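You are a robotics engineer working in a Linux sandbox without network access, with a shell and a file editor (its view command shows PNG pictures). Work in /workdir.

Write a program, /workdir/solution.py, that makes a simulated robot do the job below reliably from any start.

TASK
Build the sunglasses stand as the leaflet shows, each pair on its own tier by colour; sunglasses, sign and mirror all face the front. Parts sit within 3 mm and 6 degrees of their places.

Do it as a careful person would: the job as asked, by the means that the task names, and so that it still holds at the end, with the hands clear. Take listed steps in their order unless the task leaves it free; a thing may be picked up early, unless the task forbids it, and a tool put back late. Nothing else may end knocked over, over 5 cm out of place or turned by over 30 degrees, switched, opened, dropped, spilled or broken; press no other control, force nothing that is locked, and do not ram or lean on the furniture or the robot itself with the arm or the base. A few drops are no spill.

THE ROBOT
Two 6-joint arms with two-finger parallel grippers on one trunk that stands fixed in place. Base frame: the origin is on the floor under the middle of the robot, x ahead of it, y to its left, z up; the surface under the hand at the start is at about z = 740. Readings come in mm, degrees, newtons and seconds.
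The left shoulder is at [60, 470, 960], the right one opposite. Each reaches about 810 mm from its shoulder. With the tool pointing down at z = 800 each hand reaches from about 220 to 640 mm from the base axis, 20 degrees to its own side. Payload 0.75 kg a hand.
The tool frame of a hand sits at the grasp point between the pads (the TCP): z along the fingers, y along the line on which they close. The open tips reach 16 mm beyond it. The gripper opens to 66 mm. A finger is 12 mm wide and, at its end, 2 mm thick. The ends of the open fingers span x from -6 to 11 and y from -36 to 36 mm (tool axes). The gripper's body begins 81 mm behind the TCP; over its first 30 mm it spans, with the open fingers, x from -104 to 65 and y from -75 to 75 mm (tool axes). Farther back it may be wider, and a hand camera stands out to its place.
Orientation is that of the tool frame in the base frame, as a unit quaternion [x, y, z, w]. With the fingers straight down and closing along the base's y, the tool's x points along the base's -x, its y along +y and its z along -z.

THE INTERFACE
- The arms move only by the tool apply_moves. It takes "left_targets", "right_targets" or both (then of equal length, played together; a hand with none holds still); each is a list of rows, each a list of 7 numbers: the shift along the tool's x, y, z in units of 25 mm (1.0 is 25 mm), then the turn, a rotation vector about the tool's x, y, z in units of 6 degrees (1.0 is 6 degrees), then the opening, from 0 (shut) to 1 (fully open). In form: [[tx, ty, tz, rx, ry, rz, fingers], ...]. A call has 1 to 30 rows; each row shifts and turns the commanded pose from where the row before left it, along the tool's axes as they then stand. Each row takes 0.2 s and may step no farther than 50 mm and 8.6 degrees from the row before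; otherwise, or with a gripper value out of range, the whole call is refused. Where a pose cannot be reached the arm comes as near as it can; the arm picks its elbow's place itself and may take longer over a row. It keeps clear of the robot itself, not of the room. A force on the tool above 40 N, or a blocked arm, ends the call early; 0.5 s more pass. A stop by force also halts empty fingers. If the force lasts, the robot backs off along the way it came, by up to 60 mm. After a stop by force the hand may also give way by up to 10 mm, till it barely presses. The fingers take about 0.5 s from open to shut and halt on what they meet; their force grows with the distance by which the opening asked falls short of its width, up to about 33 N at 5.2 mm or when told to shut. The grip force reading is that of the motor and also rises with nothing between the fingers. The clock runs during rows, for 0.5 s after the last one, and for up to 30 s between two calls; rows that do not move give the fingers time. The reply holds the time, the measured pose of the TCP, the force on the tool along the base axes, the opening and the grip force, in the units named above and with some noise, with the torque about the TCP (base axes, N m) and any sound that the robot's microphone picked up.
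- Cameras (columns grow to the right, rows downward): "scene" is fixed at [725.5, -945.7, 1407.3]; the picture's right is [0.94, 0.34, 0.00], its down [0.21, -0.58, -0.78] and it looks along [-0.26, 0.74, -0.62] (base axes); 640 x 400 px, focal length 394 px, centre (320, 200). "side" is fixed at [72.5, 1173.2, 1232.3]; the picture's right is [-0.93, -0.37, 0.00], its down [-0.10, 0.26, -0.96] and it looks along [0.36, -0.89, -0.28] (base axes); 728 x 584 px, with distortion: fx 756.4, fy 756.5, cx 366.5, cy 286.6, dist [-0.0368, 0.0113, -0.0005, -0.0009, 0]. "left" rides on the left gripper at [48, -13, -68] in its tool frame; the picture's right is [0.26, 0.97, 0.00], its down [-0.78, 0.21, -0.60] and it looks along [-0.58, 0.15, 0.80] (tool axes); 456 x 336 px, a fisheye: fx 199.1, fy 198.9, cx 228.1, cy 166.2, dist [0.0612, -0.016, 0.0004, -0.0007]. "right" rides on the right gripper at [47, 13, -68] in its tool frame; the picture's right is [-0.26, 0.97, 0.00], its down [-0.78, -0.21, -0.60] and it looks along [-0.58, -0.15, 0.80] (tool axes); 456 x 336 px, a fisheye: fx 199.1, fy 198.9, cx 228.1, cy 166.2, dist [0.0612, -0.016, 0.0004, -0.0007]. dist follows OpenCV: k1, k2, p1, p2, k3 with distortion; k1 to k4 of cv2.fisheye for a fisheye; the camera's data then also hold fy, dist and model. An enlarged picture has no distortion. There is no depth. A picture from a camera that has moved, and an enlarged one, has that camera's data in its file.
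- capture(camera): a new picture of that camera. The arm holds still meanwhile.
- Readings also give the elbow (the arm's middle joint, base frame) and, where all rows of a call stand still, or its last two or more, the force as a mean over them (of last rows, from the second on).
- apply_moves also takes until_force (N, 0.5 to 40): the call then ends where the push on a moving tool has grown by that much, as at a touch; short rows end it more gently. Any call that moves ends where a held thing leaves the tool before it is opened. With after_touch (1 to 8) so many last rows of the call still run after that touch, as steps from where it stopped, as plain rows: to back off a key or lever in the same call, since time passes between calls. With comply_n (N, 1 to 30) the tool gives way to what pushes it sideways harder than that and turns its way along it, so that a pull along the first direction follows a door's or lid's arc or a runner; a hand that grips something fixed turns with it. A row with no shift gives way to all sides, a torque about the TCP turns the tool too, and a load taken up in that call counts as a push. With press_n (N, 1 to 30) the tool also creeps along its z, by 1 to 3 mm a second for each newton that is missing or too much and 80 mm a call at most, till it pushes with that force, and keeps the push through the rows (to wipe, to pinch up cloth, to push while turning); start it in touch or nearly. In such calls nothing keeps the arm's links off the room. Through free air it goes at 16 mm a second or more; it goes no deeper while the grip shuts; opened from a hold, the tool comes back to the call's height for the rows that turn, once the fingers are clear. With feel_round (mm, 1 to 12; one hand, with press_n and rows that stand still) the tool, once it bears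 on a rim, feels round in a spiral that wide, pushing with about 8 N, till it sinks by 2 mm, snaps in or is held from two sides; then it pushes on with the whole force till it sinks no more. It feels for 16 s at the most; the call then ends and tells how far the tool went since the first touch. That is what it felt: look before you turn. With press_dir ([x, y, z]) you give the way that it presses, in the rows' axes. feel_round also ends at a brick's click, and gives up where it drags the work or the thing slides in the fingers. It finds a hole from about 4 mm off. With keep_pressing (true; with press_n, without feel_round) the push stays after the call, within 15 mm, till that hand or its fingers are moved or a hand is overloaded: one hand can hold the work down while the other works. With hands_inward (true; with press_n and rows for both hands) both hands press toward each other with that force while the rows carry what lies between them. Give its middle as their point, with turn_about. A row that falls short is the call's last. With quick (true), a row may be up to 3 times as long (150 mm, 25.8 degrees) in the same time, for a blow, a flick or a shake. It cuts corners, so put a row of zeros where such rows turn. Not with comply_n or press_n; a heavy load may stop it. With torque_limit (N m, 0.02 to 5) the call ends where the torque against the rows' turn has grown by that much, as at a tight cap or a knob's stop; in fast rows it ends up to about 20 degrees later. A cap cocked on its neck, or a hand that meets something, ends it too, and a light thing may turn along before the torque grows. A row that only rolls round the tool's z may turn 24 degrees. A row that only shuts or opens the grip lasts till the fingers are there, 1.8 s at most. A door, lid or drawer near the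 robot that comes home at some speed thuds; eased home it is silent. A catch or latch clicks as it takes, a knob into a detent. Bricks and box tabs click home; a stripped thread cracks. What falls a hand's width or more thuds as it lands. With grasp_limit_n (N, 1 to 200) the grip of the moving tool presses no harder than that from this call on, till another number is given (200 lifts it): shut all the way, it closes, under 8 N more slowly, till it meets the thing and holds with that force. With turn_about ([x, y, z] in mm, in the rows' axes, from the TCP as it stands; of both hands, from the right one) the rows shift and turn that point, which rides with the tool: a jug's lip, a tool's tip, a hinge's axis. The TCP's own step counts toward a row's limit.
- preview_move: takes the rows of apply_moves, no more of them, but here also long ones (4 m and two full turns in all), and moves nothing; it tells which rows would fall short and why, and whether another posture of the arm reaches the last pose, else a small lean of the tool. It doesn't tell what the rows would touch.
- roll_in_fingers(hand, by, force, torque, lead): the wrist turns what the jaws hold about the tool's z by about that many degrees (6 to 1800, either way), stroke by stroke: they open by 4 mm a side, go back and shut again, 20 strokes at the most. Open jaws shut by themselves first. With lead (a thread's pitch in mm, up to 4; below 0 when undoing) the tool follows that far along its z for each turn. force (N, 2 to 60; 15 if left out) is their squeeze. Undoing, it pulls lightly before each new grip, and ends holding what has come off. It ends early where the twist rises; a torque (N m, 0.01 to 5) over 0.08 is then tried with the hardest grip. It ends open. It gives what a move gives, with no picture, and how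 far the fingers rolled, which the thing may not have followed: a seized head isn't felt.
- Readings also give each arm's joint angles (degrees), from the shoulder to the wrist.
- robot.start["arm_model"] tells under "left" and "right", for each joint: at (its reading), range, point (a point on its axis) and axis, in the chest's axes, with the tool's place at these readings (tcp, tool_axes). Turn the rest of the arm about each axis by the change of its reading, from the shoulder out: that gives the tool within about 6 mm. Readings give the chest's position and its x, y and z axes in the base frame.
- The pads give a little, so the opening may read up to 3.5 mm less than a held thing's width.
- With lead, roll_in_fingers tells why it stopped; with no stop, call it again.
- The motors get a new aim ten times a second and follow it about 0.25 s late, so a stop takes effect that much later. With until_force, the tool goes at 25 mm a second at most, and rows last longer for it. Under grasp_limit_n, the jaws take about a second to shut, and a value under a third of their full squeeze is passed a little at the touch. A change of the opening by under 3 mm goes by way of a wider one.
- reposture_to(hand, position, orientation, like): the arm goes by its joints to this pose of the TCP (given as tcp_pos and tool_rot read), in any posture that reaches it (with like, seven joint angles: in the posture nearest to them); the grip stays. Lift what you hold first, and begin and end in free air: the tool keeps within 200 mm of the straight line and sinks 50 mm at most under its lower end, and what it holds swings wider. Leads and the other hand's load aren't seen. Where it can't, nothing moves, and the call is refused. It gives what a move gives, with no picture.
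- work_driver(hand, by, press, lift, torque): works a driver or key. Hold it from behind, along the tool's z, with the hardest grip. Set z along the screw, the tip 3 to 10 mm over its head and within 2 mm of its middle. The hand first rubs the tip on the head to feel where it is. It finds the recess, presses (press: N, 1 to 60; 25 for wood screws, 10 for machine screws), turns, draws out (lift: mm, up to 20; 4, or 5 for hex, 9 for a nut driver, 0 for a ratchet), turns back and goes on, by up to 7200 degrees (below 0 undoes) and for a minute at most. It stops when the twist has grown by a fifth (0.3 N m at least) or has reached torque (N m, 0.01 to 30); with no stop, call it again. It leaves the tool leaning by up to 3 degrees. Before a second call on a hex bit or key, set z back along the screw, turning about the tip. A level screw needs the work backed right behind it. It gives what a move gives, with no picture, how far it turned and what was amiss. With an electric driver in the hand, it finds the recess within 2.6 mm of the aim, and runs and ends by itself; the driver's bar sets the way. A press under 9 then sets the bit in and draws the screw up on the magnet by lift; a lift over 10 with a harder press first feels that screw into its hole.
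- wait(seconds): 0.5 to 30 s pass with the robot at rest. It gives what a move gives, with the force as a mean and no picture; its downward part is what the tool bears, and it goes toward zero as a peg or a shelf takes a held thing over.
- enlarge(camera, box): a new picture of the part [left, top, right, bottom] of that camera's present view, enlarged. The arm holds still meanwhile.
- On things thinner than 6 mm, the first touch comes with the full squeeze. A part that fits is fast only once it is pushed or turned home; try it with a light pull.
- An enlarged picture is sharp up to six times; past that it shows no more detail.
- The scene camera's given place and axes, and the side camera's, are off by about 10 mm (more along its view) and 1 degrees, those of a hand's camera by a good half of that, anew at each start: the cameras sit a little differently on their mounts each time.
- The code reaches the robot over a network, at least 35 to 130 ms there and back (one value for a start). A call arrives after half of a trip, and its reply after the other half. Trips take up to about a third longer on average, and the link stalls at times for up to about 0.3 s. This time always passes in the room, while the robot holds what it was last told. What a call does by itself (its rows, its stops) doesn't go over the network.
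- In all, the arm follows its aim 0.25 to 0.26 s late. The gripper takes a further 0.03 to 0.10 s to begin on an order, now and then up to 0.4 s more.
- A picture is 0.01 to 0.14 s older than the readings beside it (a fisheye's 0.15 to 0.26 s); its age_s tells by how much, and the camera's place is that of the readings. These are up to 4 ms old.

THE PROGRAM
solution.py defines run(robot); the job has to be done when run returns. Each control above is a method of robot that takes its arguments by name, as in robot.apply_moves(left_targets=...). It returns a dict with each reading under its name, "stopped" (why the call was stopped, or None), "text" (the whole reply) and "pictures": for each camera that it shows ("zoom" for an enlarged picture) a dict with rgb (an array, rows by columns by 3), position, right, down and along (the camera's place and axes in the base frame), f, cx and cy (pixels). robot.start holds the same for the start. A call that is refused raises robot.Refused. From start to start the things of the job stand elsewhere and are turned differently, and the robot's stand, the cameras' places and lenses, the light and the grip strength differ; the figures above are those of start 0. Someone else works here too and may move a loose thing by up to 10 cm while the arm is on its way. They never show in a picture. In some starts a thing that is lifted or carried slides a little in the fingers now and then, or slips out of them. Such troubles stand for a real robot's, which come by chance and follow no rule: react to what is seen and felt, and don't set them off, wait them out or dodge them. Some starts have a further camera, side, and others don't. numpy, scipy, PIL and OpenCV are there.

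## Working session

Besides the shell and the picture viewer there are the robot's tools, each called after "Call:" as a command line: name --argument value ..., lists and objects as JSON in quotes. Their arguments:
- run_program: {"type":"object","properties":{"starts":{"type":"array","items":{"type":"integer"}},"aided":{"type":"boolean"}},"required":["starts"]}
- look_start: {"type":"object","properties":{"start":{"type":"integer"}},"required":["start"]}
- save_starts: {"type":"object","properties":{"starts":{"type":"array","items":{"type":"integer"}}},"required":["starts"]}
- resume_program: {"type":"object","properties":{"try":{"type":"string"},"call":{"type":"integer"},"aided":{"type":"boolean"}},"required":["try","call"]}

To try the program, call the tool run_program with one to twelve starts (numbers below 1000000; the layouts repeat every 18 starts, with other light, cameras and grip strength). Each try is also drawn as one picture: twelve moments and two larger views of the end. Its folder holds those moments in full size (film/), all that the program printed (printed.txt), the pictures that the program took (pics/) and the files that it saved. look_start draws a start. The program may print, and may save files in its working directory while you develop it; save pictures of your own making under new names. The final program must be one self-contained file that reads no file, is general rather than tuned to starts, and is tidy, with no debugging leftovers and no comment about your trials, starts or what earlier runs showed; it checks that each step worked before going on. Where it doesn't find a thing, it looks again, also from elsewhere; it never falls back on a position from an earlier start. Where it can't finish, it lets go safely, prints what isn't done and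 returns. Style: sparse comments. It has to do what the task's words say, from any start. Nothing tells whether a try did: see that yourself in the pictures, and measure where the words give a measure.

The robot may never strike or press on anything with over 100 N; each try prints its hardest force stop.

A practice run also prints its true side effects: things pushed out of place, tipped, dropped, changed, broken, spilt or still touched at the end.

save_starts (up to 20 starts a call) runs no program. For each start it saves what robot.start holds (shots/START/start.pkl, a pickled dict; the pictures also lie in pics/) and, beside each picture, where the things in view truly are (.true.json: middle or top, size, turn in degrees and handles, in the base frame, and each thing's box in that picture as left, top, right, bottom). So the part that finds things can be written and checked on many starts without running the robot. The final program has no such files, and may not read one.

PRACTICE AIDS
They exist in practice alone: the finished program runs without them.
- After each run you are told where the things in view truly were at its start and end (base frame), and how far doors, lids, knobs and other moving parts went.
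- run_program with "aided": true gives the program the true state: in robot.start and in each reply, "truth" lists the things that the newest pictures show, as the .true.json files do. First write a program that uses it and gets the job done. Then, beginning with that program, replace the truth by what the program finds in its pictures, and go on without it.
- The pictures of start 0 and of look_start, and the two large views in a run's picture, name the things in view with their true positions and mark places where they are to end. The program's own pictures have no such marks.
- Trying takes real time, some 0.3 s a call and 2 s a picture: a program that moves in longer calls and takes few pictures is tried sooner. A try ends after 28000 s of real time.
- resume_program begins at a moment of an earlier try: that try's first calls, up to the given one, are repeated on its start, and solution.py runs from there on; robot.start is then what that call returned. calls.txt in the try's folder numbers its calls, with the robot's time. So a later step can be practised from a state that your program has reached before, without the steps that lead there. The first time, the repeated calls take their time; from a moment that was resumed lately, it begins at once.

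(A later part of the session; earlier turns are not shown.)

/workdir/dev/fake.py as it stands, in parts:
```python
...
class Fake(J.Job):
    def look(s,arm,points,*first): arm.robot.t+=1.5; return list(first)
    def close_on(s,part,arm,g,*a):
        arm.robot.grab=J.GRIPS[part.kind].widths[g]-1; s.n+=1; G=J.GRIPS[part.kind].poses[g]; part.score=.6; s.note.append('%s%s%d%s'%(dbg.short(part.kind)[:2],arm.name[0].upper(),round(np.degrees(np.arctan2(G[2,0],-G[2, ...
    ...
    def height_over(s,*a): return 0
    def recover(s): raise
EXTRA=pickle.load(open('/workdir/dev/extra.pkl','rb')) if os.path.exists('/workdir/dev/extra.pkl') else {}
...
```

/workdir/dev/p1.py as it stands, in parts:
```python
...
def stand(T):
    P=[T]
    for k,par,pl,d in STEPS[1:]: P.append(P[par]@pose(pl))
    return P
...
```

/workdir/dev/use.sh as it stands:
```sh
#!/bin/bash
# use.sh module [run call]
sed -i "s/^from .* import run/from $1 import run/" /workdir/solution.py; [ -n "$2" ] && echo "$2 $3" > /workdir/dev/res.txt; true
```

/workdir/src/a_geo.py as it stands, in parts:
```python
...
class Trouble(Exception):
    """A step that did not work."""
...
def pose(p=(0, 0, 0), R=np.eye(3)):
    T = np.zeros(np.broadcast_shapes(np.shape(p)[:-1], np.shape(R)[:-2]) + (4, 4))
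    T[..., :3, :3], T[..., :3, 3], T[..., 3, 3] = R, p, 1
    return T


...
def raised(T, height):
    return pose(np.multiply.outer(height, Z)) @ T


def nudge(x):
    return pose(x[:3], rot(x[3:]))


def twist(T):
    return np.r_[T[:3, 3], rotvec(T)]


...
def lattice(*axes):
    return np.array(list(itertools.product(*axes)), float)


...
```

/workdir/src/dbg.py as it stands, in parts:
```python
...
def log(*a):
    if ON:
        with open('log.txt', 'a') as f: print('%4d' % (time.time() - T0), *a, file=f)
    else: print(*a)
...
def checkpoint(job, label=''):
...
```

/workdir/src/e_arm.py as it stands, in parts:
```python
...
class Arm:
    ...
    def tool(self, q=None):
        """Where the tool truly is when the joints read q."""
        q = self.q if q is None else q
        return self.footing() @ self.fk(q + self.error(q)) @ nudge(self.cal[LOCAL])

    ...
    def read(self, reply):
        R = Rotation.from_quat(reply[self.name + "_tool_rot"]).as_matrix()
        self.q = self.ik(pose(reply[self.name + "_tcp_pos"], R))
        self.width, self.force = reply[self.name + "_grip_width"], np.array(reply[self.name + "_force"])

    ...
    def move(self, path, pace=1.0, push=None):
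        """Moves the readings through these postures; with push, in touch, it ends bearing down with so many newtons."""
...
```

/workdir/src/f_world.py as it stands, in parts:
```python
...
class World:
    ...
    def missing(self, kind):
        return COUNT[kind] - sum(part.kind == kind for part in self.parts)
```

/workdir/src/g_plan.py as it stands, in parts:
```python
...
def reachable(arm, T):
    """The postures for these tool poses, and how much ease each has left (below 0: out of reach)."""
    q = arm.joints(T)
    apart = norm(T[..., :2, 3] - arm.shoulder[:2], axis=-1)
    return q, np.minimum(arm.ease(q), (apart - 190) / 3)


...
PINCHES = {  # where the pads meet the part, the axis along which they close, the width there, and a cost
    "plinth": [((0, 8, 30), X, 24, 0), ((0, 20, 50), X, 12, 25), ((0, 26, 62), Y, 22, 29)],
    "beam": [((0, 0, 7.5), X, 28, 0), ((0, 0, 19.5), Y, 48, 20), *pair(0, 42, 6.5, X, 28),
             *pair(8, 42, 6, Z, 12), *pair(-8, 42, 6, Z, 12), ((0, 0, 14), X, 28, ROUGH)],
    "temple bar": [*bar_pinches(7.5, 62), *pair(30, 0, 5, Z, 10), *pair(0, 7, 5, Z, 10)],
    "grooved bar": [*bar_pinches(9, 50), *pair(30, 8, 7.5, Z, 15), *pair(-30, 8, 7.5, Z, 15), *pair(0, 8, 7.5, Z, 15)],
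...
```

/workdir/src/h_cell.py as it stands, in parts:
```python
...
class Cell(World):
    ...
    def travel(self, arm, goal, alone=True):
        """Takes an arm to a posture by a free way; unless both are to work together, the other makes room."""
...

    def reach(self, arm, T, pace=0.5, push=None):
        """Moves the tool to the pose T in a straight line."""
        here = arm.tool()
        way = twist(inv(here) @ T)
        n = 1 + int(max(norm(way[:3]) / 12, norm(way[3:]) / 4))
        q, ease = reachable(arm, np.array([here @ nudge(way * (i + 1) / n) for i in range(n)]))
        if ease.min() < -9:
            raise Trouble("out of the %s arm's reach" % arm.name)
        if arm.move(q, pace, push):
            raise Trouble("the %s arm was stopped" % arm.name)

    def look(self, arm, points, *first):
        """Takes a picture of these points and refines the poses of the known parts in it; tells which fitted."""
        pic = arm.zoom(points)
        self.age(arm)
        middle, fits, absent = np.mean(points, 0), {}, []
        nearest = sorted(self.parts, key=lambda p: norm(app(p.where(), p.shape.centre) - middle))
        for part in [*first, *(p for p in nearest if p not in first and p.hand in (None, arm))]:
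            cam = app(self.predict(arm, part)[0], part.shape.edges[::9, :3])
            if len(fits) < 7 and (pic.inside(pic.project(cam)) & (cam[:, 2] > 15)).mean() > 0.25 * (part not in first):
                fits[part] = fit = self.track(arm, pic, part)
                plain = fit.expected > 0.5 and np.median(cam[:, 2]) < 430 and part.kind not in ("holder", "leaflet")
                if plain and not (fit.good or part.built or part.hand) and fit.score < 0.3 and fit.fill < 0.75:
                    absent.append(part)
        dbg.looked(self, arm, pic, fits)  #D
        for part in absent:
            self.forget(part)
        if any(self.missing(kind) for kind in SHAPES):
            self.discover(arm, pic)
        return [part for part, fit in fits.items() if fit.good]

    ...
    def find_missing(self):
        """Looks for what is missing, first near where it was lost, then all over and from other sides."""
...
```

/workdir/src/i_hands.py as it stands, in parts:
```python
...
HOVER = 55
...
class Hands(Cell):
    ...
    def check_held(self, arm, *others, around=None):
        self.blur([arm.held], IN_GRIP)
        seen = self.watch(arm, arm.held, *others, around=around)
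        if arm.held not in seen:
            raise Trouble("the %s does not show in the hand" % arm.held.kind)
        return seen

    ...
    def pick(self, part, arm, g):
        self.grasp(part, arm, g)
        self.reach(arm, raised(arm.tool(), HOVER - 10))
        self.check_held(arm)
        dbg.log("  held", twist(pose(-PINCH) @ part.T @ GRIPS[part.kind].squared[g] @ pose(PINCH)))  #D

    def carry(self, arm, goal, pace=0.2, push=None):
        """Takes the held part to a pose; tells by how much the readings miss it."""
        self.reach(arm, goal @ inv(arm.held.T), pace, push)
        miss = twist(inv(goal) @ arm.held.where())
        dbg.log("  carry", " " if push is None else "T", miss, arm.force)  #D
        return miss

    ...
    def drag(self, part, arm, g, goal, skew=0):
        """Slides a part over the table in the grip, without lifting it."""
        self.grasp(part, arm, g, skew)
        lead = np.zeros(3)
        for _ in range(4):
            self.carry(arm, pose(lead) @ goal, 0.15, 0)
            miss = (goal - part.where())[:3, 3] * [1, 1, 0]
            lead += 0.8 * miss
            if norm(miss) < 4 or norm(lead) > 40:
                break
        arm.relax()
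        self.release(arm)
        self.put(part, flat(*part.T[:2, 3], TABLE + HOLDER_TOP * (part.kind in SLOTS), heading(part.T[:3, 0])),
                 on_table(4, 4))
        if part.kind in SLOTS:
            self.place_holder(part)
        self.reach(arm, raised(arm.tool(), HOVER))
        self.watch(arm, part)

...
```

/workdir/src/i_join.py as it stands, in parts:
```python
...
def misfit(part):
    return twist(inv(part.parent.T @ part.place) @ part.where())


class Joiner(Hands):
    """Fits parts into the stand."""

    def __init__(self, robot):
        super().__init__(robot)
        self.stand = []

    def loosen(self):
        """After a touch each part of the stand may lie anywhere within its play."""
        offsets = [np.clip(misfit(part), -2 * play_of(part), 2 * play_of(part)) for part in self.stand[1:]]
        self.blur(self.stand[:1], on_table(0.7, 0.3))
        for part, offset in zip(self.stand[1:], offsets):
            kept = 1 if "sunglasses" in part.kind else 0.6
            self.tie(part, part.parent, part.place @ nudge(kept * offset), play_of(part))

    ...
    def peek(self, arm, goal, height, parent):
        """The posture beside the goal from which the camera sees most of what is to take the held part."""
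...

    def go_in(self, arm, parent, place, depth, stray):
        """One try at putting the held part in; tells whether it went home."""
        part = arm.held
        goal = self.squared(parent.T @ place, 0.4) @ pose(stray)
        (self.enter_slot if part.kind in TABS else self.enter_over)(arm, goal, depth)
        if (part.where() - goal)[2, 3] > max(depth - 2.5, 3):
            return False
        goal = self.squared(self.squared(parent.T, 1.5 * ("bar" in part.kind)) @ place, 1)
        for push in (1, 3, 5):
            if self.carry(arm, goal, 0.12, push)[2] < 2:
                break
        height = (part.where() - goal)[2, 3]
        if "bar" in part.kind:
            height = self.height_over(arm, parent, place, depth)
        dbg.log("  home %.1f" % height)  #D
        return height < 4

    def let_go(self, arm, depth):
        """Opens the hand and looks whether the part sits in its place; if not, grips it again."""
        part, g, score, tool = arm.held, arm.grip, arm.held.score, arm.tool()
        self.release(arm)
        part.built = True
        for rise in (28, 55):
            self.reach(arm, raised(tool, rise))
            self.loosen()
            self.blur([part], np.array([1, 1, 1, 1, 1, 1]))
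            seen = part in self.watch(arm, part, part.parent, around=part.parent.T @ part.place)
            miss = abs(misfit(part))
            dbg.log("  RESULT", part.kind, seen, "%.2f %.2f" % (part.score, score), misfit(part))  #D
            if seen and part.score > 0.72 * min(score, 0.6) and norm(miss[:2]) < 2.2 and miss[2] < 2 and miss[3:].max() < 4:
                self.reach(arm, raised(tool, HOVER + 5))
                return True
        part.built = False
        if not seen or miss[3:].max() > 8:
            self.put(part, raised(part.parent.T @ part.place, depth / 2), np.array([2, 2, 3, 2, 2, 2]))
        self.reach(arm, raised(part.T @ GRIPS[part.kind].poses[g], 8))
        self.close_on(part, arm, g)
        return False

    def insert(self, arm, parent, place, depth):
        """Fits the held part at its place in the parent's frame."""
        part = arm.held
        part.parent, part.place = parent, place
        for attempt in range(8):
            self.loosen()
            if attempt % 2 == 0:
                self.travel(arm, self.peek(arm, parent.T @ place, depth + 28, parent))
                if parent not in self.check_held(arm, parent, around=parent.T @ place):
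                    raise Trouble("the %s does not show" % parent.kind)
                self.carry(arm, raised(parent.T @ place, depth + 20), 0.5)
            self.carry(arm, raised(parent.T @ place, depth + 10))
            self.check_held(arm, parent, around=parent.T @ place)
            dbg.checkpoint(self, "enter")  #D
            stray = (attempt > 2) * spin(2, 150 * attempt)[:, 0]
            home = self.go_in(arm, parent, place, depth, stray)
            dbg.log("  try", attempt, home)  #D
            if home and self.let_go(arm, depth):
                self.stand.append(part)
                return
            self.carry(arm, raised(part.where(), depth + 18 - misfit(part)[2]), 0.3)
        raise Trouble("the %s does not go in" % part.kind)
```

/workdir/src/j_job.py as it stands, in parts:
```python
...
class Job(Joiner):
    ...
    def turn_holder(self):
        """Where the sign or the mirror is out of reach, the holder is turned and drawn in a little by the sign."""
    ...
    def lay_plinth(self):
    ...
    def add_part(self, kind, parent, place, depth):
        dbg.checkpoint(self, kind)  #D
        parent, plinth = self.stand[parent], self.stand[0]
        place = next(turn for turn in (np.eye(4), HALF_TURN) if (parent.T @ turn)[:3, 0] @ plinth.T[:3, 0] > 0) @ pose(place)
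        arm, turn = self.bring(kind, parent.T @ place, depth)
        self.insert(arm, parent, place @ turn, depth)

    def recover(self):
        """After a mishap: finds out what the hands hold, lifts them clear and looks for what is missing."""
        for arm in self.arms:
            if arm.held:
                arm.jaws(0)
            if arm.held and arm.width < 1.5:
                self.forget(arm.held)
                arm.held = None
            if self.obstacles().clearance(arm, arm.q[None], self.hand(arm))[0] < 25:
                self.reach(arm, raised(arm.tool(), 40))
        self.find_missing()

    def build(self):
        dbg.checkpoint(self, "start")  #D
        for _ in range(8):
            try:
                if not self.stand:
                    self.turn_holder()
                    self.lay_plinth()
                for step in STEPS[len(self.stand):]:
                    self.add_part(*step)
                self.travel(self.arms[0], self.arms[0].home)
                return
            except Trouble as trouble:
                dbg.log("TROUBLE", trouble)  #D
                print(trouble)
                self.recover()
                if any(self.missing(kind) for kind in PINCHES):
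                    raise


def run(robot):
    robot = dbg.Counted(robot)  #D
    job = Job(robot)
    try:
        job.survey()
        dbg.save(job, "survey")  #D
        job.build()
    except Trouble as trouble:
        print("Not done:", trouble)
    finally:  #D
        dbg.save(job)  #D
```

View /workdir/v/m.png

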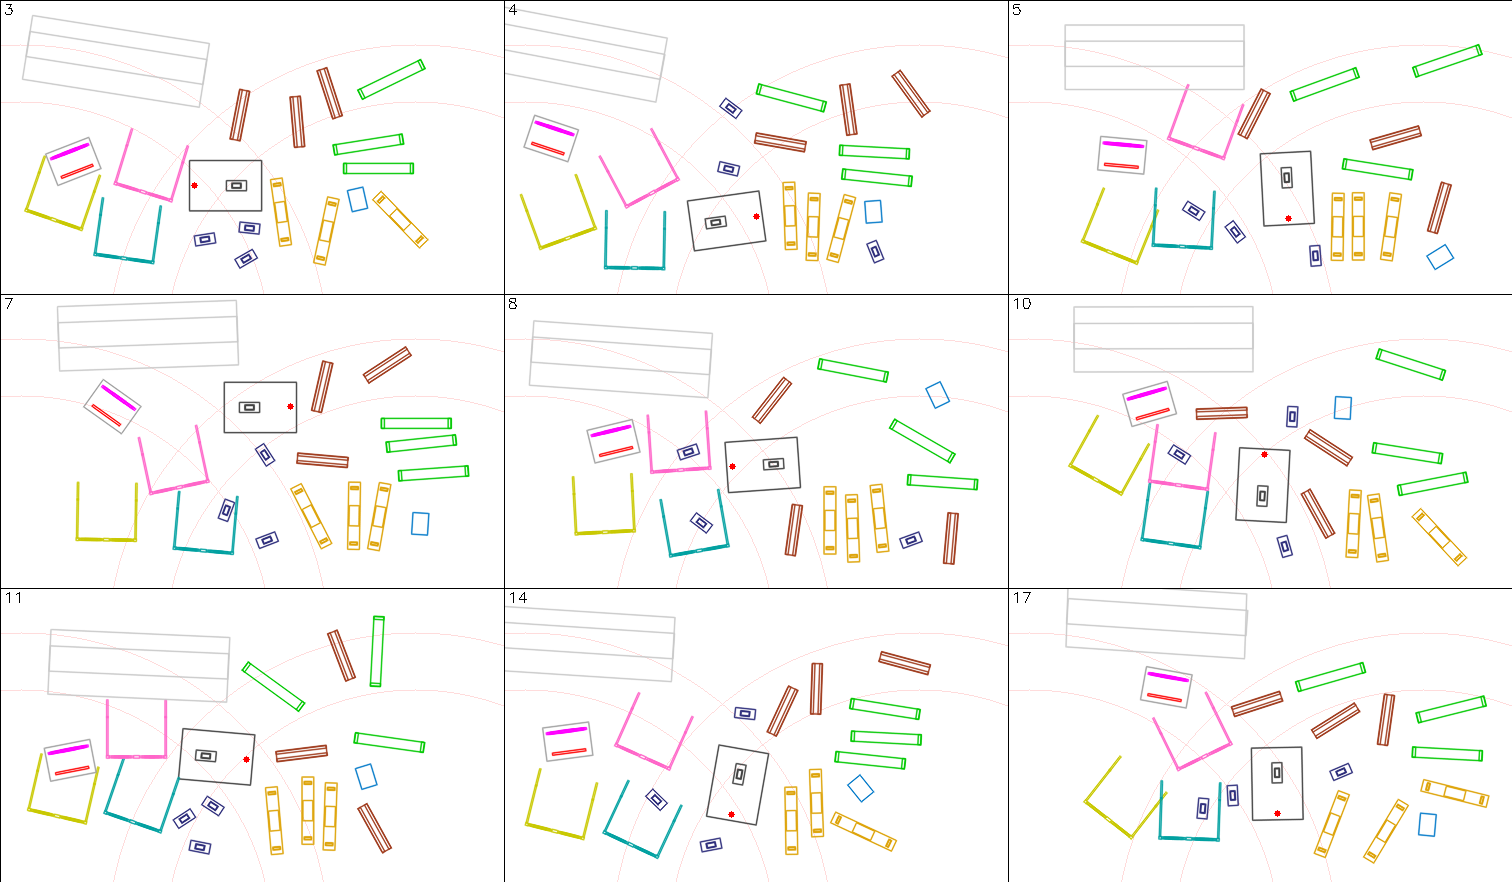

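```bash
cd /workdir; export OMP_NUM_THREADS=1; python - <<'E'
def sub(p,*pairs):
    s=open(p).read()
    for a,b in pairs:
        assert s.count(a)==1,(p,a,s.count(a))
        s=s.replace(a,b)
    open(p,'w').write(s)
s=open('src/h_cell.py').read()
old=s[s.index('    def reach(self'):s.index('    def look(self')]
sub('src/h_cell.py',(old,'''    def reach(self, arm, T, pace=0.5, push=None, partly=False):
        """Moves the tool to the pose T in a straight line or, with partly, as far that way as it can go."""
        here = arm.tool()
        way = twist(inv(here) @ T)
        n = 1 + int(max(norm(way[:3]) / (6 if partly else 12), norm(way[3:]) / 4))
        q, ease = reachable(arm, np.array([here @ nudge(way * (i + 1) / n) for i in range(n)]))
        q = q[np.minimum.accumulate(ease) > (-5 if partly else -9)]
        if len(q) < n and not partly:
            raise Trouble("out of the %s arm's reach" % arm.name)
        if len(q) and arm.move(q[(len(q) + 1) % 2::2] if partly else q, pace, push):
            raise Trouble("the %s arm was stopped" % arm.name)

    def lift(self, arm, height, pace=0.5):
        self.reach(arm, raised(arm.tool(), height), pace, partly=True)

'''))
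s=open('src/i_hands.py').read()
s=s.replace('self.reach(arm, raised(arm.tool(), HOVER - 10))','self.lift(arm, HOVER - 10)').replace('self.reach(arm, raised(arm.tool(), HOVER))','self.lift(arm, HOVER)')
open('src/i_hands.py','w').write(s)
s=open('src/i_join.py').read()
old=s[s.index('    def insert(self'):]
sub('src/i_join.py',
('self.reach(arm, raised(tool, rise))','self.reach(arm, raised(tool, rise), partly=True)'),
('self.reach(arm, raised(tool, HOVER + 5))','self.reach(arm, raised(tool, HOVER + 5), partly=True)'),
('def go_in(self, arm, parent, place, depth, stray)','def go_in(self, arm, parent, place, depth, aim)'),
('@ pose(stray)','@ pose((*aim, 0))'),
('''class Joiner(Hands):''','''def next_aim(taps):
    """Where to aim after these failed taps, each given by its aim and by where the part was seen to come down."""
    spots = lattice(*[np.linspace(-4, 4, 25)] * 2)

    def near(points, sigma):
        return np.exp(-0.5 * (norm(spots - points, axis=-1) / sigma) ** 2)
    chance = np.prod([near(0, 1.2)] + [1 - 0.8 * near(down, 1.1) for _, down in taps], 0)
    best = spots[(near(spots[:, None], 1.1) @ chance).argmax()]
    return best - sum(down - aim for aim, down in taps) / (len(taps) + 0.7)


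class Joiner(Hands):'''),
(old,'''    def check_over(self, arm):
        """Looks at the held part and at its place on the stand."""
        part = arm.held
        self.loosen()
        return any(seen.built for seen in self.check_held(arm, part.parent, around=part.parent.T @ part.place))

    def insert(self, arm, parent, place, depth):
        """Fits the held part at its place in the parent's frame."""
        part, taps = arm.held, []
        part.parent, part.place = parent, place
        for attempt in range(12):
            if attempt % 4 == 0:
                self.travel(arm, self.peek(arm, parent.T @ place, depth + 28, parent))
                if not self.check_over(arm):
                    raise Trouble("the stand is not where it was")
                self.carry(arm, raised(parent.T @ place, depth + 20), 0.5)
            self.carry(arm, raised(parent.T @ place, depth + 10))
            self.check_held(arm, parent, around=parent.T @ place)
            dbg.checkpoint(self, "enter")  #D
            aim = next_aim(taps)
            home = self.go_in(arm, parent, place, depth, aim)
            dbg.log("  try", attempt, home, aim)  #D
            if home and self.let_go(arm, depth):
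                self.stand.append(part)
                return
            if not home and part.kind not in TABS:
                self.age(arm, 0.8)
                self.check_over(arm)
            taps.append((aim, aim if home or part.kind in TABS else np.clip(misfit(part)[:2], aim - 3, aim + 3)))
            dbg.log("  down", misfit(part))  #D
            self.lift(arm, depth + 18 - misfit(part)[2], 0.3)
            self.loosen()
        raise Trouble("the %s does not go in" % part.kind)
'''))
s=open('src/j_job.py').read()
old=s[s.index('    def build(self'):s.index('def run(robot)')]
sub('src/j_job.py',('self.reach(arm, raised(arm.tool(), 40))','self.lift(arm, 40)'),(old,'''    def build(self):
        dbg.checkpoint(self, "start")  #D
        for attempt in range(10):
            try:
                if attempt:
                    self.recover()
                if any(self.missing(kind) for kind in PINCHES):
                    break
                if not self.stand:
                    self.turn_holder()
                    self.lay_plinth()
                for step in STEPS[len(self.stand):]:
                    self.add_part(*step)
                self.travel(self.arms[0], self.arms[0].home)
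                return
            except Trouble as trouble:
                dbg.log("TROUBLE", trouble)  #D
                print(trouble)
        raise Trouble("gave up")


'''))
E
cat > dev/ed.py <<'E'
def sub(p,*pairs):
    p='/workdir/src/'+p+'.py'; s=open(p).read()
    for a,b in pairs:
        if isinstance(a,tuple):
            i=s.index(a[0]); j=s.index(a[1],i+1) if a[1] else len(s); s=s[:i]+b+s[j:]; continue
        assert s.count(a)==1,(p,a,s.count(a))
        s=s.replace(a,b)
    open(p,'w').write(s)
E
cd dev; sed -i 's/    def recover(s): raise/    def recover(s): raise KeyError/; s/except Trouble as e: err=.*/except (Trouble,KeyError) as e: err="FAIL"/' fake.py
python - <<'E'
s=open('fake.py').read()
s=s.replace("def look(s,arm,points,*first): arm.robot.t+=1.5; return list(first)","def look(s,arm,points,*first): arm.robot.t+=1.5; return list(first)\n    def find_missing(s): pass")
open('fake.py','w').write(s)
E
(python fake.py "[0,2,9]" > /tmp/f0.txt 2>&1 &) ; python fake.py "[1,12,15,6]" > /tmp/f1.txt 2>&1; cat /tmp/f0.txt /tmp/f1.txt | cut -c1-130; cd ..; dev/use.sh j_job; cat solution.py
```

```text
0 cpu 21 robot 970 picks 24 [360.  10.]  (teL0) (poR0) plR0 siL18 beR9 tbR0 gbR0 yeL9 poR0 beR9 tbR0 (gbR45s) gbR9 teL18 poR27 beR
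2 cpu 14 robot 896 picks 21 [384.  12.]  (poR0) plL54 siL0 beR18 tbR27 gbR0 yeL0 poR18 beR18 tbR36 (gbR45s) gbR0 teL0 poR27 beR27 
9 cpu 14 robot 1052 picks 23 [577. 121.]  siL36 beL18 (tbR0) tbL9 gbL18 yeL27 poL27 beL-36 (tbR0) tbL9 gbL45 teL27 poL18 beL-54 (t
1 cpu 18 robot 942 picks 23 [360. -50.]  (poR0) (beR0) plR9 siL-9 beR0 tbR18 gbR36 yeL-9 poR0 beR0 tbR18 (gbR27s) gbR0 teL-18 poR0
12 cpu 15 robot 900 picks 22 [360.  70.]  (teL0) (piL0) plL9 siL0 beR18 tbR9 gbR18 yeL0 poL0 beR18 tbR9 gbR27 teL0 poR45 beR27 tbR
15 cpu 16 robot 925 picks 22 [360. -50.]  (teL0) (piL9) (poL36) plR45 siL0 beR0 tbR0 gbR0 yeL0 poL27 beR0 tbR9 gbR36 teL9 poL27 be
6 cpu 18 robot 972 picks 22 [330. -20.]  (teL0) (poR0) plR0 siL-27 beR0 tbR18 gbR0 yeL18 poR0 beR0 tbR36 gbR18 (teL0) teL27 poR0 b
import os, sys
os.environ['OMP_NUM_THREADS']=os.environ['OPENBLAS_NUM_THREADS']='1'
sys.path[:0]=['/workdir/src','/workdir/dev']
from j_job import run
```

Call:
run_program --starts '[90,91,96,99,102,105]'

```text
start 90: the program ran to its end; ended at 1148 s after 737 calls; force stops 1, the hardest at 40 N; side effects: none; picture: runs/027_start90/film.png
truly, at the start (base frame, mm): stand plinth middle [432.0, -114.0, 777.0], turned 70.0 degrees; tier beam middle [685.0, -315.0, 752.0], turned -149.0 degrees; grooved bar middle [727.0, -490.0, 747.0], turned -98.0 degrees; temple bar middle [511.0, -484.0, 748.0], turned -90.0 degrees; show sunglasses middle [337.0, 263.0, 762.0], turned -73.0 degrees; stand post middle [311.0, -253.0, 786.0], turned 85.0 degrees; tier beam middle [334.0, -310.0, 752.0], turned -89.0 degrees; grooved bar middle [480.0, -278.0, 747.0], turned 46.0 degrees; temple bar middle [555.0, -509.0, 748.0], turned 90.0 degrees; show sunglasses middle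 [348.0, 71.0, 761.0], turned -99.0 degrees; stand post middle [287.0, -41.0, 786.0], turned -117.0 degrees; tier beam middle [299.0, -452.0, 752.0], turned 156.0 degrees; grooved bar middle [678.0, -131.0, 747.0], turned 77.0 degrees; temple bar middle [623.0, -507.0, 748.0], turned -94.0 degrees; show sunglasses middle [490.0, 115.0, 763.0], turned -97.0 degrees; stand post middle [586.0, -17.0, 786.0], turned 136.0 degrees
truly, at the end (base frame, mm): stand plinth middle [362.0, 8.0, 777.0], turned 68.0 degrees; tier beam middle [338.0, 18.0, 944.0], turned -113.0 degrees; grooved bar middle [398.0, -6.0, 951.0], turned -112.0 degrees; temple bar middle [278.0, 44.0, 952.0], turned -111.0 degrees; show sunglasses middle [400.0, -7.0, 820.0], turned 68.0 degrees; stand post middle [338.0, 18.0, 924.0], turned -113.0 degrees; tier beam middle [338.0, 18.0, 866.0], turned -113.0 degrees; grooved bar middle [399.0, -5.0, 795.0], turned -112.0 degrees; temple bar middle [278.0, 44.0, 874.0], turned -112.0 degrees; show sunglasses middle [397.0, -7.0, 897.0], turned 68.0 degrees; stand post middle [338.0, 18.0, 846.0], turned -112.0 degrees; tier beam middle [338.0, 18.0, 788.0], turned -111.0 degrees; grooved bar middle [397.0, -7.0, 873.0], turned 68.0 degrees; temple bar middle [277.0, 41.0, 796.0], turned -110.0 degrees; show sunglasses middle [398.0, -7.0, 977.0], turned 67.0 degrees; stand post middle [338.0, 18.0, 1002.0], turned 68.0 degrees

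start 91: the program ran to its end; ended at 1327 s after 923 calls; force stops 0; side effects: none; picture: runs/027_start91/film.png
truly, at the start (base frame, mm): stand plinth middle [457.0, -34.0, 777.0], turned -68.0 degrees; tier beam middle [362.0, -155.0, 752.0], turned -90.0 degrees; grooved bar middle [639.0, -50.0, 747.0], turned 102.0 degrees; temple bar middle [485.0, -416.0, 748.0], turned -87.0 degrees; show sunglasses middle [394.0, 404.0, 762.0], turned -99.0 degrees; stand post middle [347.0, 148.0, 786.0], turned 27.0 degrees; tier beam middle [347.0, -204.0, 752.0], turned -92.0 degrees; grooved bar middle [611.0, -196.0, 747.0], turned -65.0 degrees; temple bar middle [544.0, -392.0, 748.0], turned -83.0 degrees; show sunglasses middle [293.0, 115.0, 761.0], turned -82.0 degrees; stand post middle [292.0, -48.0, 786.0], turned 99.0 degrees; tier beam middle [352.0, -417.0, 752.0], turned 19.0 degrees; grooved bar middle [728.0, -383.0, 747.0], turned -138.0 degrees; temple bar middle [603.0, -357.0, 748.0], turned -85.0 degrees; show sunglasses middle [519.0, 185.0, 763.0], turned -113.0 degrees; stand post middle [414.0, -270.0, 786.0], turned 14.0 degrees
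truly, at the end (base frame, mm): stand plinth middle [362.0, -53.0, 777.0], turned -69.0 degrees; tier beam middle [387.0, -44.0, 944.0], turned -70.0 degrees; grooved bar middle [327.0, -66.0, 951.0], turned -70.0 degrees; temple bar middle [448.0, -22.0, 874.0], turned -69.0 degrees; show sunglasses middle [327.0, -68.0, 820.0], turned -70.0 degrees; stand post middle [388.0, -44.0, 1002.0], turned 110.0 degrees; tier beam middle [387.0, -44.0, 788.0], turned 111.0 degrees; grooved bar middle [327.0, -67.0, 873.0], turned -69.0 degrees; temple bar middle [448.0, -21.0, 796.0], turned -69.0 degrees; show sunglasses middle [327.0, -65.0, 897.0], turned -69.0 degrees; stand post middle [387.0, -44.0, 924.0], turned 111.0 degrees; tier beam middle [387.0, -44.0, 866.0], turned -69.0 degrees; grooved bar middle [326.0, -67.0, 795.0], turned 111.0 degrees; temple bar middle [449.0, -22.0, 952.0], turned -70.0 degrees; show sunglasses middle [328.0, -63.0, 977.0], turned -70.0 degrees; stand post middle [387.0, -44.0, 846.0], turned -69.0 degrees
the grooved bar does not show between the fingers
the post does not go in

start 96: the program ran to its end; ended at 168 s after 65 calls; force stops 0; side effects: none; picture: runs/027_start96/film.png
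truly, at the start (base frame, mm): stand plinth middle [466.0, -90.0, 777.0], turned -1.0 degrees; tier beam middle [411.0, -246.0, 752.0], turned -91.0 degrees; grooved bar middle [582.0, -186.0, 747.0], turned -89.0 degrees; temple bar middle [715.0, -421.0, 748.0], turned 10.0 degrees; show sunglasses middle [346.0, 261.0, 762.0], turned -113.0 degrees; stand post middle [605.0, 79.0, 786.0], turned -52.0 degrees; tier beam middle [726.0, -235.0, 752.0], turned 1.0 degrees; grooved bar middle [491.0, -472.0, 747.0], turned 106.0 degrees; temple bar middle [581.0, -475.0, 748.0], turned -82.0 degrees; show sunglasses middle [368.0, 54.0, 761.0], turned -80.0 degrees; stand post middle [334.0, -66.0, 786.0], turned -79.0 degrees; tier beam middle [349.0, -471.0, 752.0], turned -176.0 degrees; grooved bar middle [644.0, -300.0, 747.0], turned -96.0 degrees; temple bar middle [703.0, -526.0, 748.0], turned 26.0 degrees; show sunglasses middle [505.0, 133.0, 763.0], turned -124.0 degrees; stand post middle [325.0, -186.0, 786.0], turned 43.0 degrees
truly, at the end (base frame, mm): stand plinth middle [466.0, -90.0, 777.0], turned -1.0 degrees; tier beam middle [411.0, -246.0, 752.0], turned -91.0 degrees; grooved bar middle [582.0, -186.0, 747.0], turned -89.0 degrees; temple bar middle [715.0, -421.0, 748.0], turned 10.0 degrees; show sunglasses middle [346.0, 261.0, 762.0], turned -113.0 degrees; stand post middle [605.0, 79.0, 786.0], turned -52.0 degrees; tier beam middle [726.0, -235.0, 752.0], turned 1.0 degrees; grooved bar middle [491.0, -472.0, 747.0], turned 106.0 degrees; temple bar middle [581.0, -475.0, 748.0], turned -82.0 degrees; show sunglasses middle [368.0, 54.0, 761.0], turned -80.0 degrees; stand post middle [334.0, -66.0, 786.0], turned -79.0 degrees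; tier beam middle [349.0, -471.0, 752.0], turned -176.0 degrees; grooved bar middle [644.0, -300.0, 747.0], turned -96.0 degrees; temple bar middle [703.0, -526.0, 748.0], turned 26.0 degrees; show sunglasses middle [505.0, 133.0, 763.0], turned -124.0 degrees; stand post middle [325.0, -186.0, 786.0], turned 43.0 degrees
the teal sunglasses does not show between the fingers
the teal sunglasses is not where it was
the teal sunglasses is not where it was
the teal sunglasses is not where it was
the teal sunglasses is not where it was
the teal sunglasses is not where it was
the teal sunglasses is not where it was
the teal sunglasses is not where it was
the teal sunglasses is not where it was
the teal sunglasses is not where it was
Not done: gave up

start 99: the program ran to its end; ended at 2784 s after 2008 calls; force stops 0; side effects: none; picture: runs/027_start99/film.png
truly, at the start (base frame, mm): stand plinth middle [577.0, 122.0, 777.0], turned -5.0 degrees; tier beam middle [353.0, -58.0, 752.0], turned -92.0 degrees; grooved bar middle [432.0, 80.0, 747.0], turned 1.0 degrees; temple bar middle [433.0, -279.0, 748.0], turned 123.0 degrees; show sunglasses middle [298.0, 454.0, 762.0], turned -87.0 degrees; stand post middle [404.0, 168.0, 786.0], turned -15.0 degrees; tier beam middle [366.0, -119.0, 752.0], turned -93.0 degrees; grooved bar middle [535.0, -68.0, 747.0], turned -57.0 degrees; temple bar middle [538.0, -395.0, 748.0], turned -2.0 degrees; show sunglasses middle [289.0, 289.0, 761.0], turned -101.0 degrees; stand post middle [607.0, 332.0, 786.0], turned 134.0 degrees; tier beam middle [362.0, -171.0, 752.0], turned -90.0 degrees; grooved bar middle [619.0, -71.0, 747.0], turned 90.0 degrees; temple bar middle [698.0, -132.0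, 748.0], turned -114.0 degrees; show sunglasses middle [444.0, 289.0, 763.0], turned -89.0 degrees; stand post middle [318.0, 22.0, 786.0], turned -161.0 degrees
truly, at the end (base frame, mm): stand plinth middle [577.0, 124.0, 777.0], turned -5.0 degrees; tier beam middle [580.0, 150.0, 788.0], turned -6.0 degrees; grooved bar middle [573.0, 86.0, 795.0], turned -7.0 degrees; temple bar middle [586.0, 214.0, 796.0], turned 174.0 degrees; show sunglasses middle [575.0, 87.0, 820.0], turned -7.0 degrees; stand post middle [580.0, 150.0, 924.0], turned -6.0 degrees; tier beam middle [580.0, 150.0, 866.0], turned -6.0 degrees; grooved bar middle [573.0, 86.0, 873.0], turned -6.0 degrees; temple bar middle [587.0, 215.0, 874.0], turned 172.0 degrees; show sunglasses middle [576.0, 88.0, 897.0], turned -6.0 degrees; stand post middle [580.0, 150.0, 846.0], turned -6.0 degrees; tier beam middle [580.0, 150.0, 944.0], turned -8.0 degrees; grooved bar middle [572.0, 86.0, 951.0], turned 172.0 degrees; temple bar middle [588.0, 214.0, 952.0], turned -8.0 degrees; show sunglasses middle [571.0, 88.0, 977.0], turned -8.0 degrees; stand post middle [580.0, 150.0, 1002.0], turned -8.0 degrees
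the teal sunglasses does not go in
the post does not go in
the post does not go in
the post does not go in
the post does not go in
the post does not go in
the cap does not go in

start 102: the program ran to its end; ended at 997 s after 644 calls; force stops 0; side effects: none; picture: runs/027_start102/film.png
truly, at the start (base frame, mm): stand plinth middle [438.0, 26.0, 777.0], turned 86.0 degrees; tier beam middle [400.0, -105.0, 752.0], turned -109.0 degrees; grooved bar middle [557.0, -194.0, 747.0], turned 118.0 degrees; temple bar middle [485.0, -370.0, 748.0], turned -90.0 degrees; show sunglasses middle [299.0, 370.0, 762.0], turned -118.0 degrees; stand post middle [393.0, 345.0, 786.0], turned 103.0 degrees; tier beam middle [364.0, -203.0, 752.0], turned -80.0 degrees; grooved bar middle [689.0, -271.0, 747.0], turned -149.0 degrees; temple bar middle [549.0, -370.0, 748.0], turned -88.0 degrees; show sunglasses middle [303.0, 149.0, 761.0], turned -83.0 degrees; stand post middle [578.0, -75.0, 786.0], turned -132.0 degrees; tier beam middle [343.0, -377.0, 752.0], turned 168.0 degrees; grooved bar middle [600.0, 65.0, 747.0], turned 46.0 degrees; temple bar middle [658.0, -405.0, 748.0], turned -45.0 degrees; show sunglasses middle [449.0, 186.0, 763.0], turned -90.0 degrees; stand post middle [281.0, -66.0, 786.0], turned 25.0 degrees
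truly, at the end (base frame, mm): stand plinth middle [366.0, 69.0, 777.0], turned 87.0 degrees; tier beam middle [340.0, 71.0, 944.0], turned -92.0 degrees; grooved bar middle [405.0, 67.0, 795.0], turned 87.0 degrees; temple bar middle [275.0, 74.0, 874.0], turned -93.0 degrees; show sunglasses middle [407.0, 67.0, 820.0], turned 87.0 degrees; stand post middle [340.0, 71.0, 846.0], turned 87.0 degrees; tier beam middle [340.0, 71.0, 866.0], turned -93.0 degrees; grooved bar middle [404.0, 68.0, 873.0], turned -92.0 degrees; temple bar middle [275.0, 74.0, 796.0], turned -92.0 degrees; show sunglasses middle [402.0, 63.0, 897.0], turned 88.0 degrees; stand post middle [339.0, 71.0, 1002.0], turned -93.0 degrees; tier beam middle [340.0, 71.0, 788.0], turned -93.0 degrees; grooved bar middle [404.0, 69.0, 951.0], turned -92.0 degrees; temple bar middle [275.0, 73.0, 952.0], turned 88.0 degrees; show sunglasses middle [404.0, 67.0, 977.0], turned 88.0 degrees; stand post middle [340.0, 71.0, 924.0], turned -93.0 degrees

start 105: the program ran to its end; ended at 161 s after 93 calls; force stops 0; side effects: none; picture: runs/027_start105/film.png
truly, at the start (base frame, mm): stand plinth middle [611.0, -65.0, 777.0], turned -93.0 degrees; tier beam middle [372.0, -266.0, 752.0], turned -93.0 degrees; grooved bar middle [425.0, -529.0, 747.0], turned 103.0 degrees; temple bar middle [607.0, -468.0, 748.0], turned -81.0 degrees; show sunglasses middle [302.0, 249.0, 762.0], turned -66.0 degrees; stand post middle [423.0, 63.0, 786.0], turned 99.0 degrees; tier beam middle [359.0, -171.0, 752.0], turned 65.0 degrees; grooved bar middle [707.0, -465.0, 747.0], turned -126.0 degrees; temple bar middle [677.0, -318.0, 748.0], turned 1.0 degrees; show sunglasses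 middle [332.0, 66.0, 761.0], turned -75.0 degrees; stand post middle [478.0, -54.0, 786.0], turned -124.0 degrees; tier beam middle [398.0, -317.0, 752.0], turned -90.0 degrees; grooved bar middle [690.0, -220.0, 747.0], turned 32.0 degrees; temple bar middle [522.0, -339.0, 748.0], turned -88.0 degrees; show sunglasses middle [488.0, 62.0, 763.0], turned -84.0 degrees; stand post middle [543.0, 95.0, 786.0], turned -166.0 degrees
truly, at the end (base frame, mm): stand plinth middle [611.0, -65.0, 777.0], turned -93.0 degrees; tier beam middle [372.0, -266.0, 752.0], turned -93.0 degrees; grooved bar middle [425.0, -529.0, 747.0], turned 103.0 degrees; temple bar middle [607.0, -468.0, 748.0], turned -81.0 degrees; show sunglasses middle [302.0, 249.0, 762.0], turned -66.0 degrees; stand post middle [423.0, 63.0, 786.0], turned 99.0 degrees; tier beam middle [359.0, -171.0, 752.0], turned 65.0 degrees; grooved bar middle [707.0, -465.0, 747.0], turned -126.0 degrees; temple bar middle [677.0, -318.0, 748.0], turned 1.0 degrees; show sunglasses middle [379.0, 428.0, 761.0], turned 18.0 degrees; stand post middle [349.0, 112.0, 786.0], turned 152.0 degrees; tier beam middle [398.0, -317.0, 752.0], turned -90.0 degrees; grooved bar middle [690.0, -220.0, 747.0], turned 32.0 degrees; temple bar middle [522.0, -339.0, 748.0], turned -88.0 degrees; show sunglasses middle [506.0, 462.0, 763.0], turned -101.0 degrees; stand post middle [543.0, 95.0, 786.0], turned -166.0 degrees
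the plinth cannot be moved
the plinth cannot be moved
the plinth cannot be moved
the plinth cannot be moved
the plinth cannot be moved
the plinth cannot be moved
the plinth cannot be moved
the plinth cannot be moved
the plinth cannot be moved
the plinth cannot be moved
Not done: gave up
```

View /workdir/runs/027_start90/film.png

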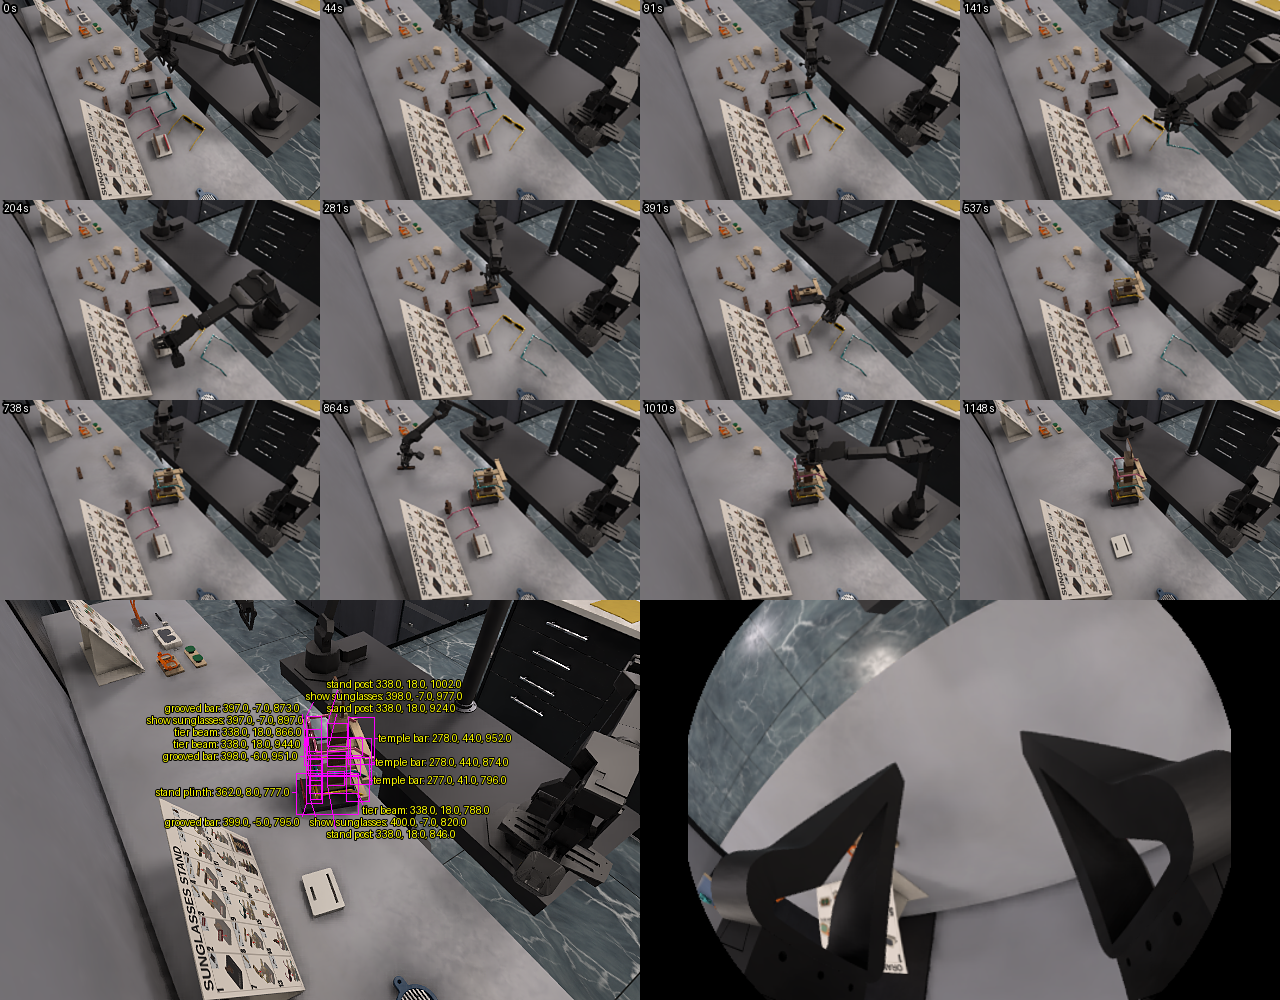

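```bash
cd /workdir; cp -r src bak_ctx7a; ls runs/027_start90/film; for s in 90 91 99 102; do echo == $s; grep -E 'GRASP|RESULT|try |TROUBLE|forget|REPLY|STOP' runs/027_start$s/log.txt | awk '/GRASP/{printf "\n%s%s:",substr($3,1,2),(/ left /?"L":"R")} /  try/{printf "%s",($4=="True"?"+":"-")} /TROUBLE/{printf " T "} /RESULT/{printf "r"} /REPLY|STOP/{printf " S "} /forget/{printf " F "}' | tr '\n' ' '; echo; done
```

```text
00_0s.png
01_44s.png
02_91s.png
03_141s.png
04_204s.png
05_281s.png
06_391s.png
07_537s.png
08_738s.png
09_864s.png
10_1010s.png
11_1148s.png
== 90
 poR: teL: plR: siL:-+r beR:-+r teR:-+r grR:+r yeL:-+r poR:+r beR:+r teR:+rr-+r grR: grR:+r teL:+r poR:+r beR:+r teR:+rr-+rr+r grR: S  S  grR:+r piL: piL:+rr+r poL:+r caR:+r miL:-+r
== 91
 poR: beR: plR: siL:+r beR:+r teR:+r grR: F  T  grR:+r yeL:+r poR:+r beR:-+r teR:-+r grR: grR:--+r teL:+rr+rr+r poR:+r beR:-+r teR:+r grR: grR:-+r piL:+rr+r poL:-+rr---+rr+rr+rr--+rr- T -+rr+rr+rr+rr+r caR:+r miL:+r
== 99
 F  siL:+r beL:+r teR: teL:-+r grL:-+r yeL:+rr+rr+rr+rr poL:--+r beL:+r teR: teL:+r grL:-+r teL:+rr+rr+rr+rr-+rr-+rr+rr+rr+rr+rr T +rr poL:-+r beL:+r teR: teL:+r grR: grL:+r piL:+r poL:------+rr----- T ----+rr---+rr--+rr T +rr-+rr+rr+rr-+rr--+rr-+rr T +rr-+rr+rr+rr+rr+rr----- T +rr---+rr+rr-+rr---- T -+r caR: caL:-+rr+rr-+rr------- T -+rr+rr+rr-+rr+rr miL:+rr+rr-+rr
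== 102
 piL: teL: plL: siL:+r beR:+r teR:+r grR:+r yeL:+r poL:+r beR:+r teR:-+r grR:+r teL:+rr poR:-+rr-+r beR:--+r teR:+r grL: grL:+r piL:+rr+r poR:-+r caR:-+r miL:+r
```

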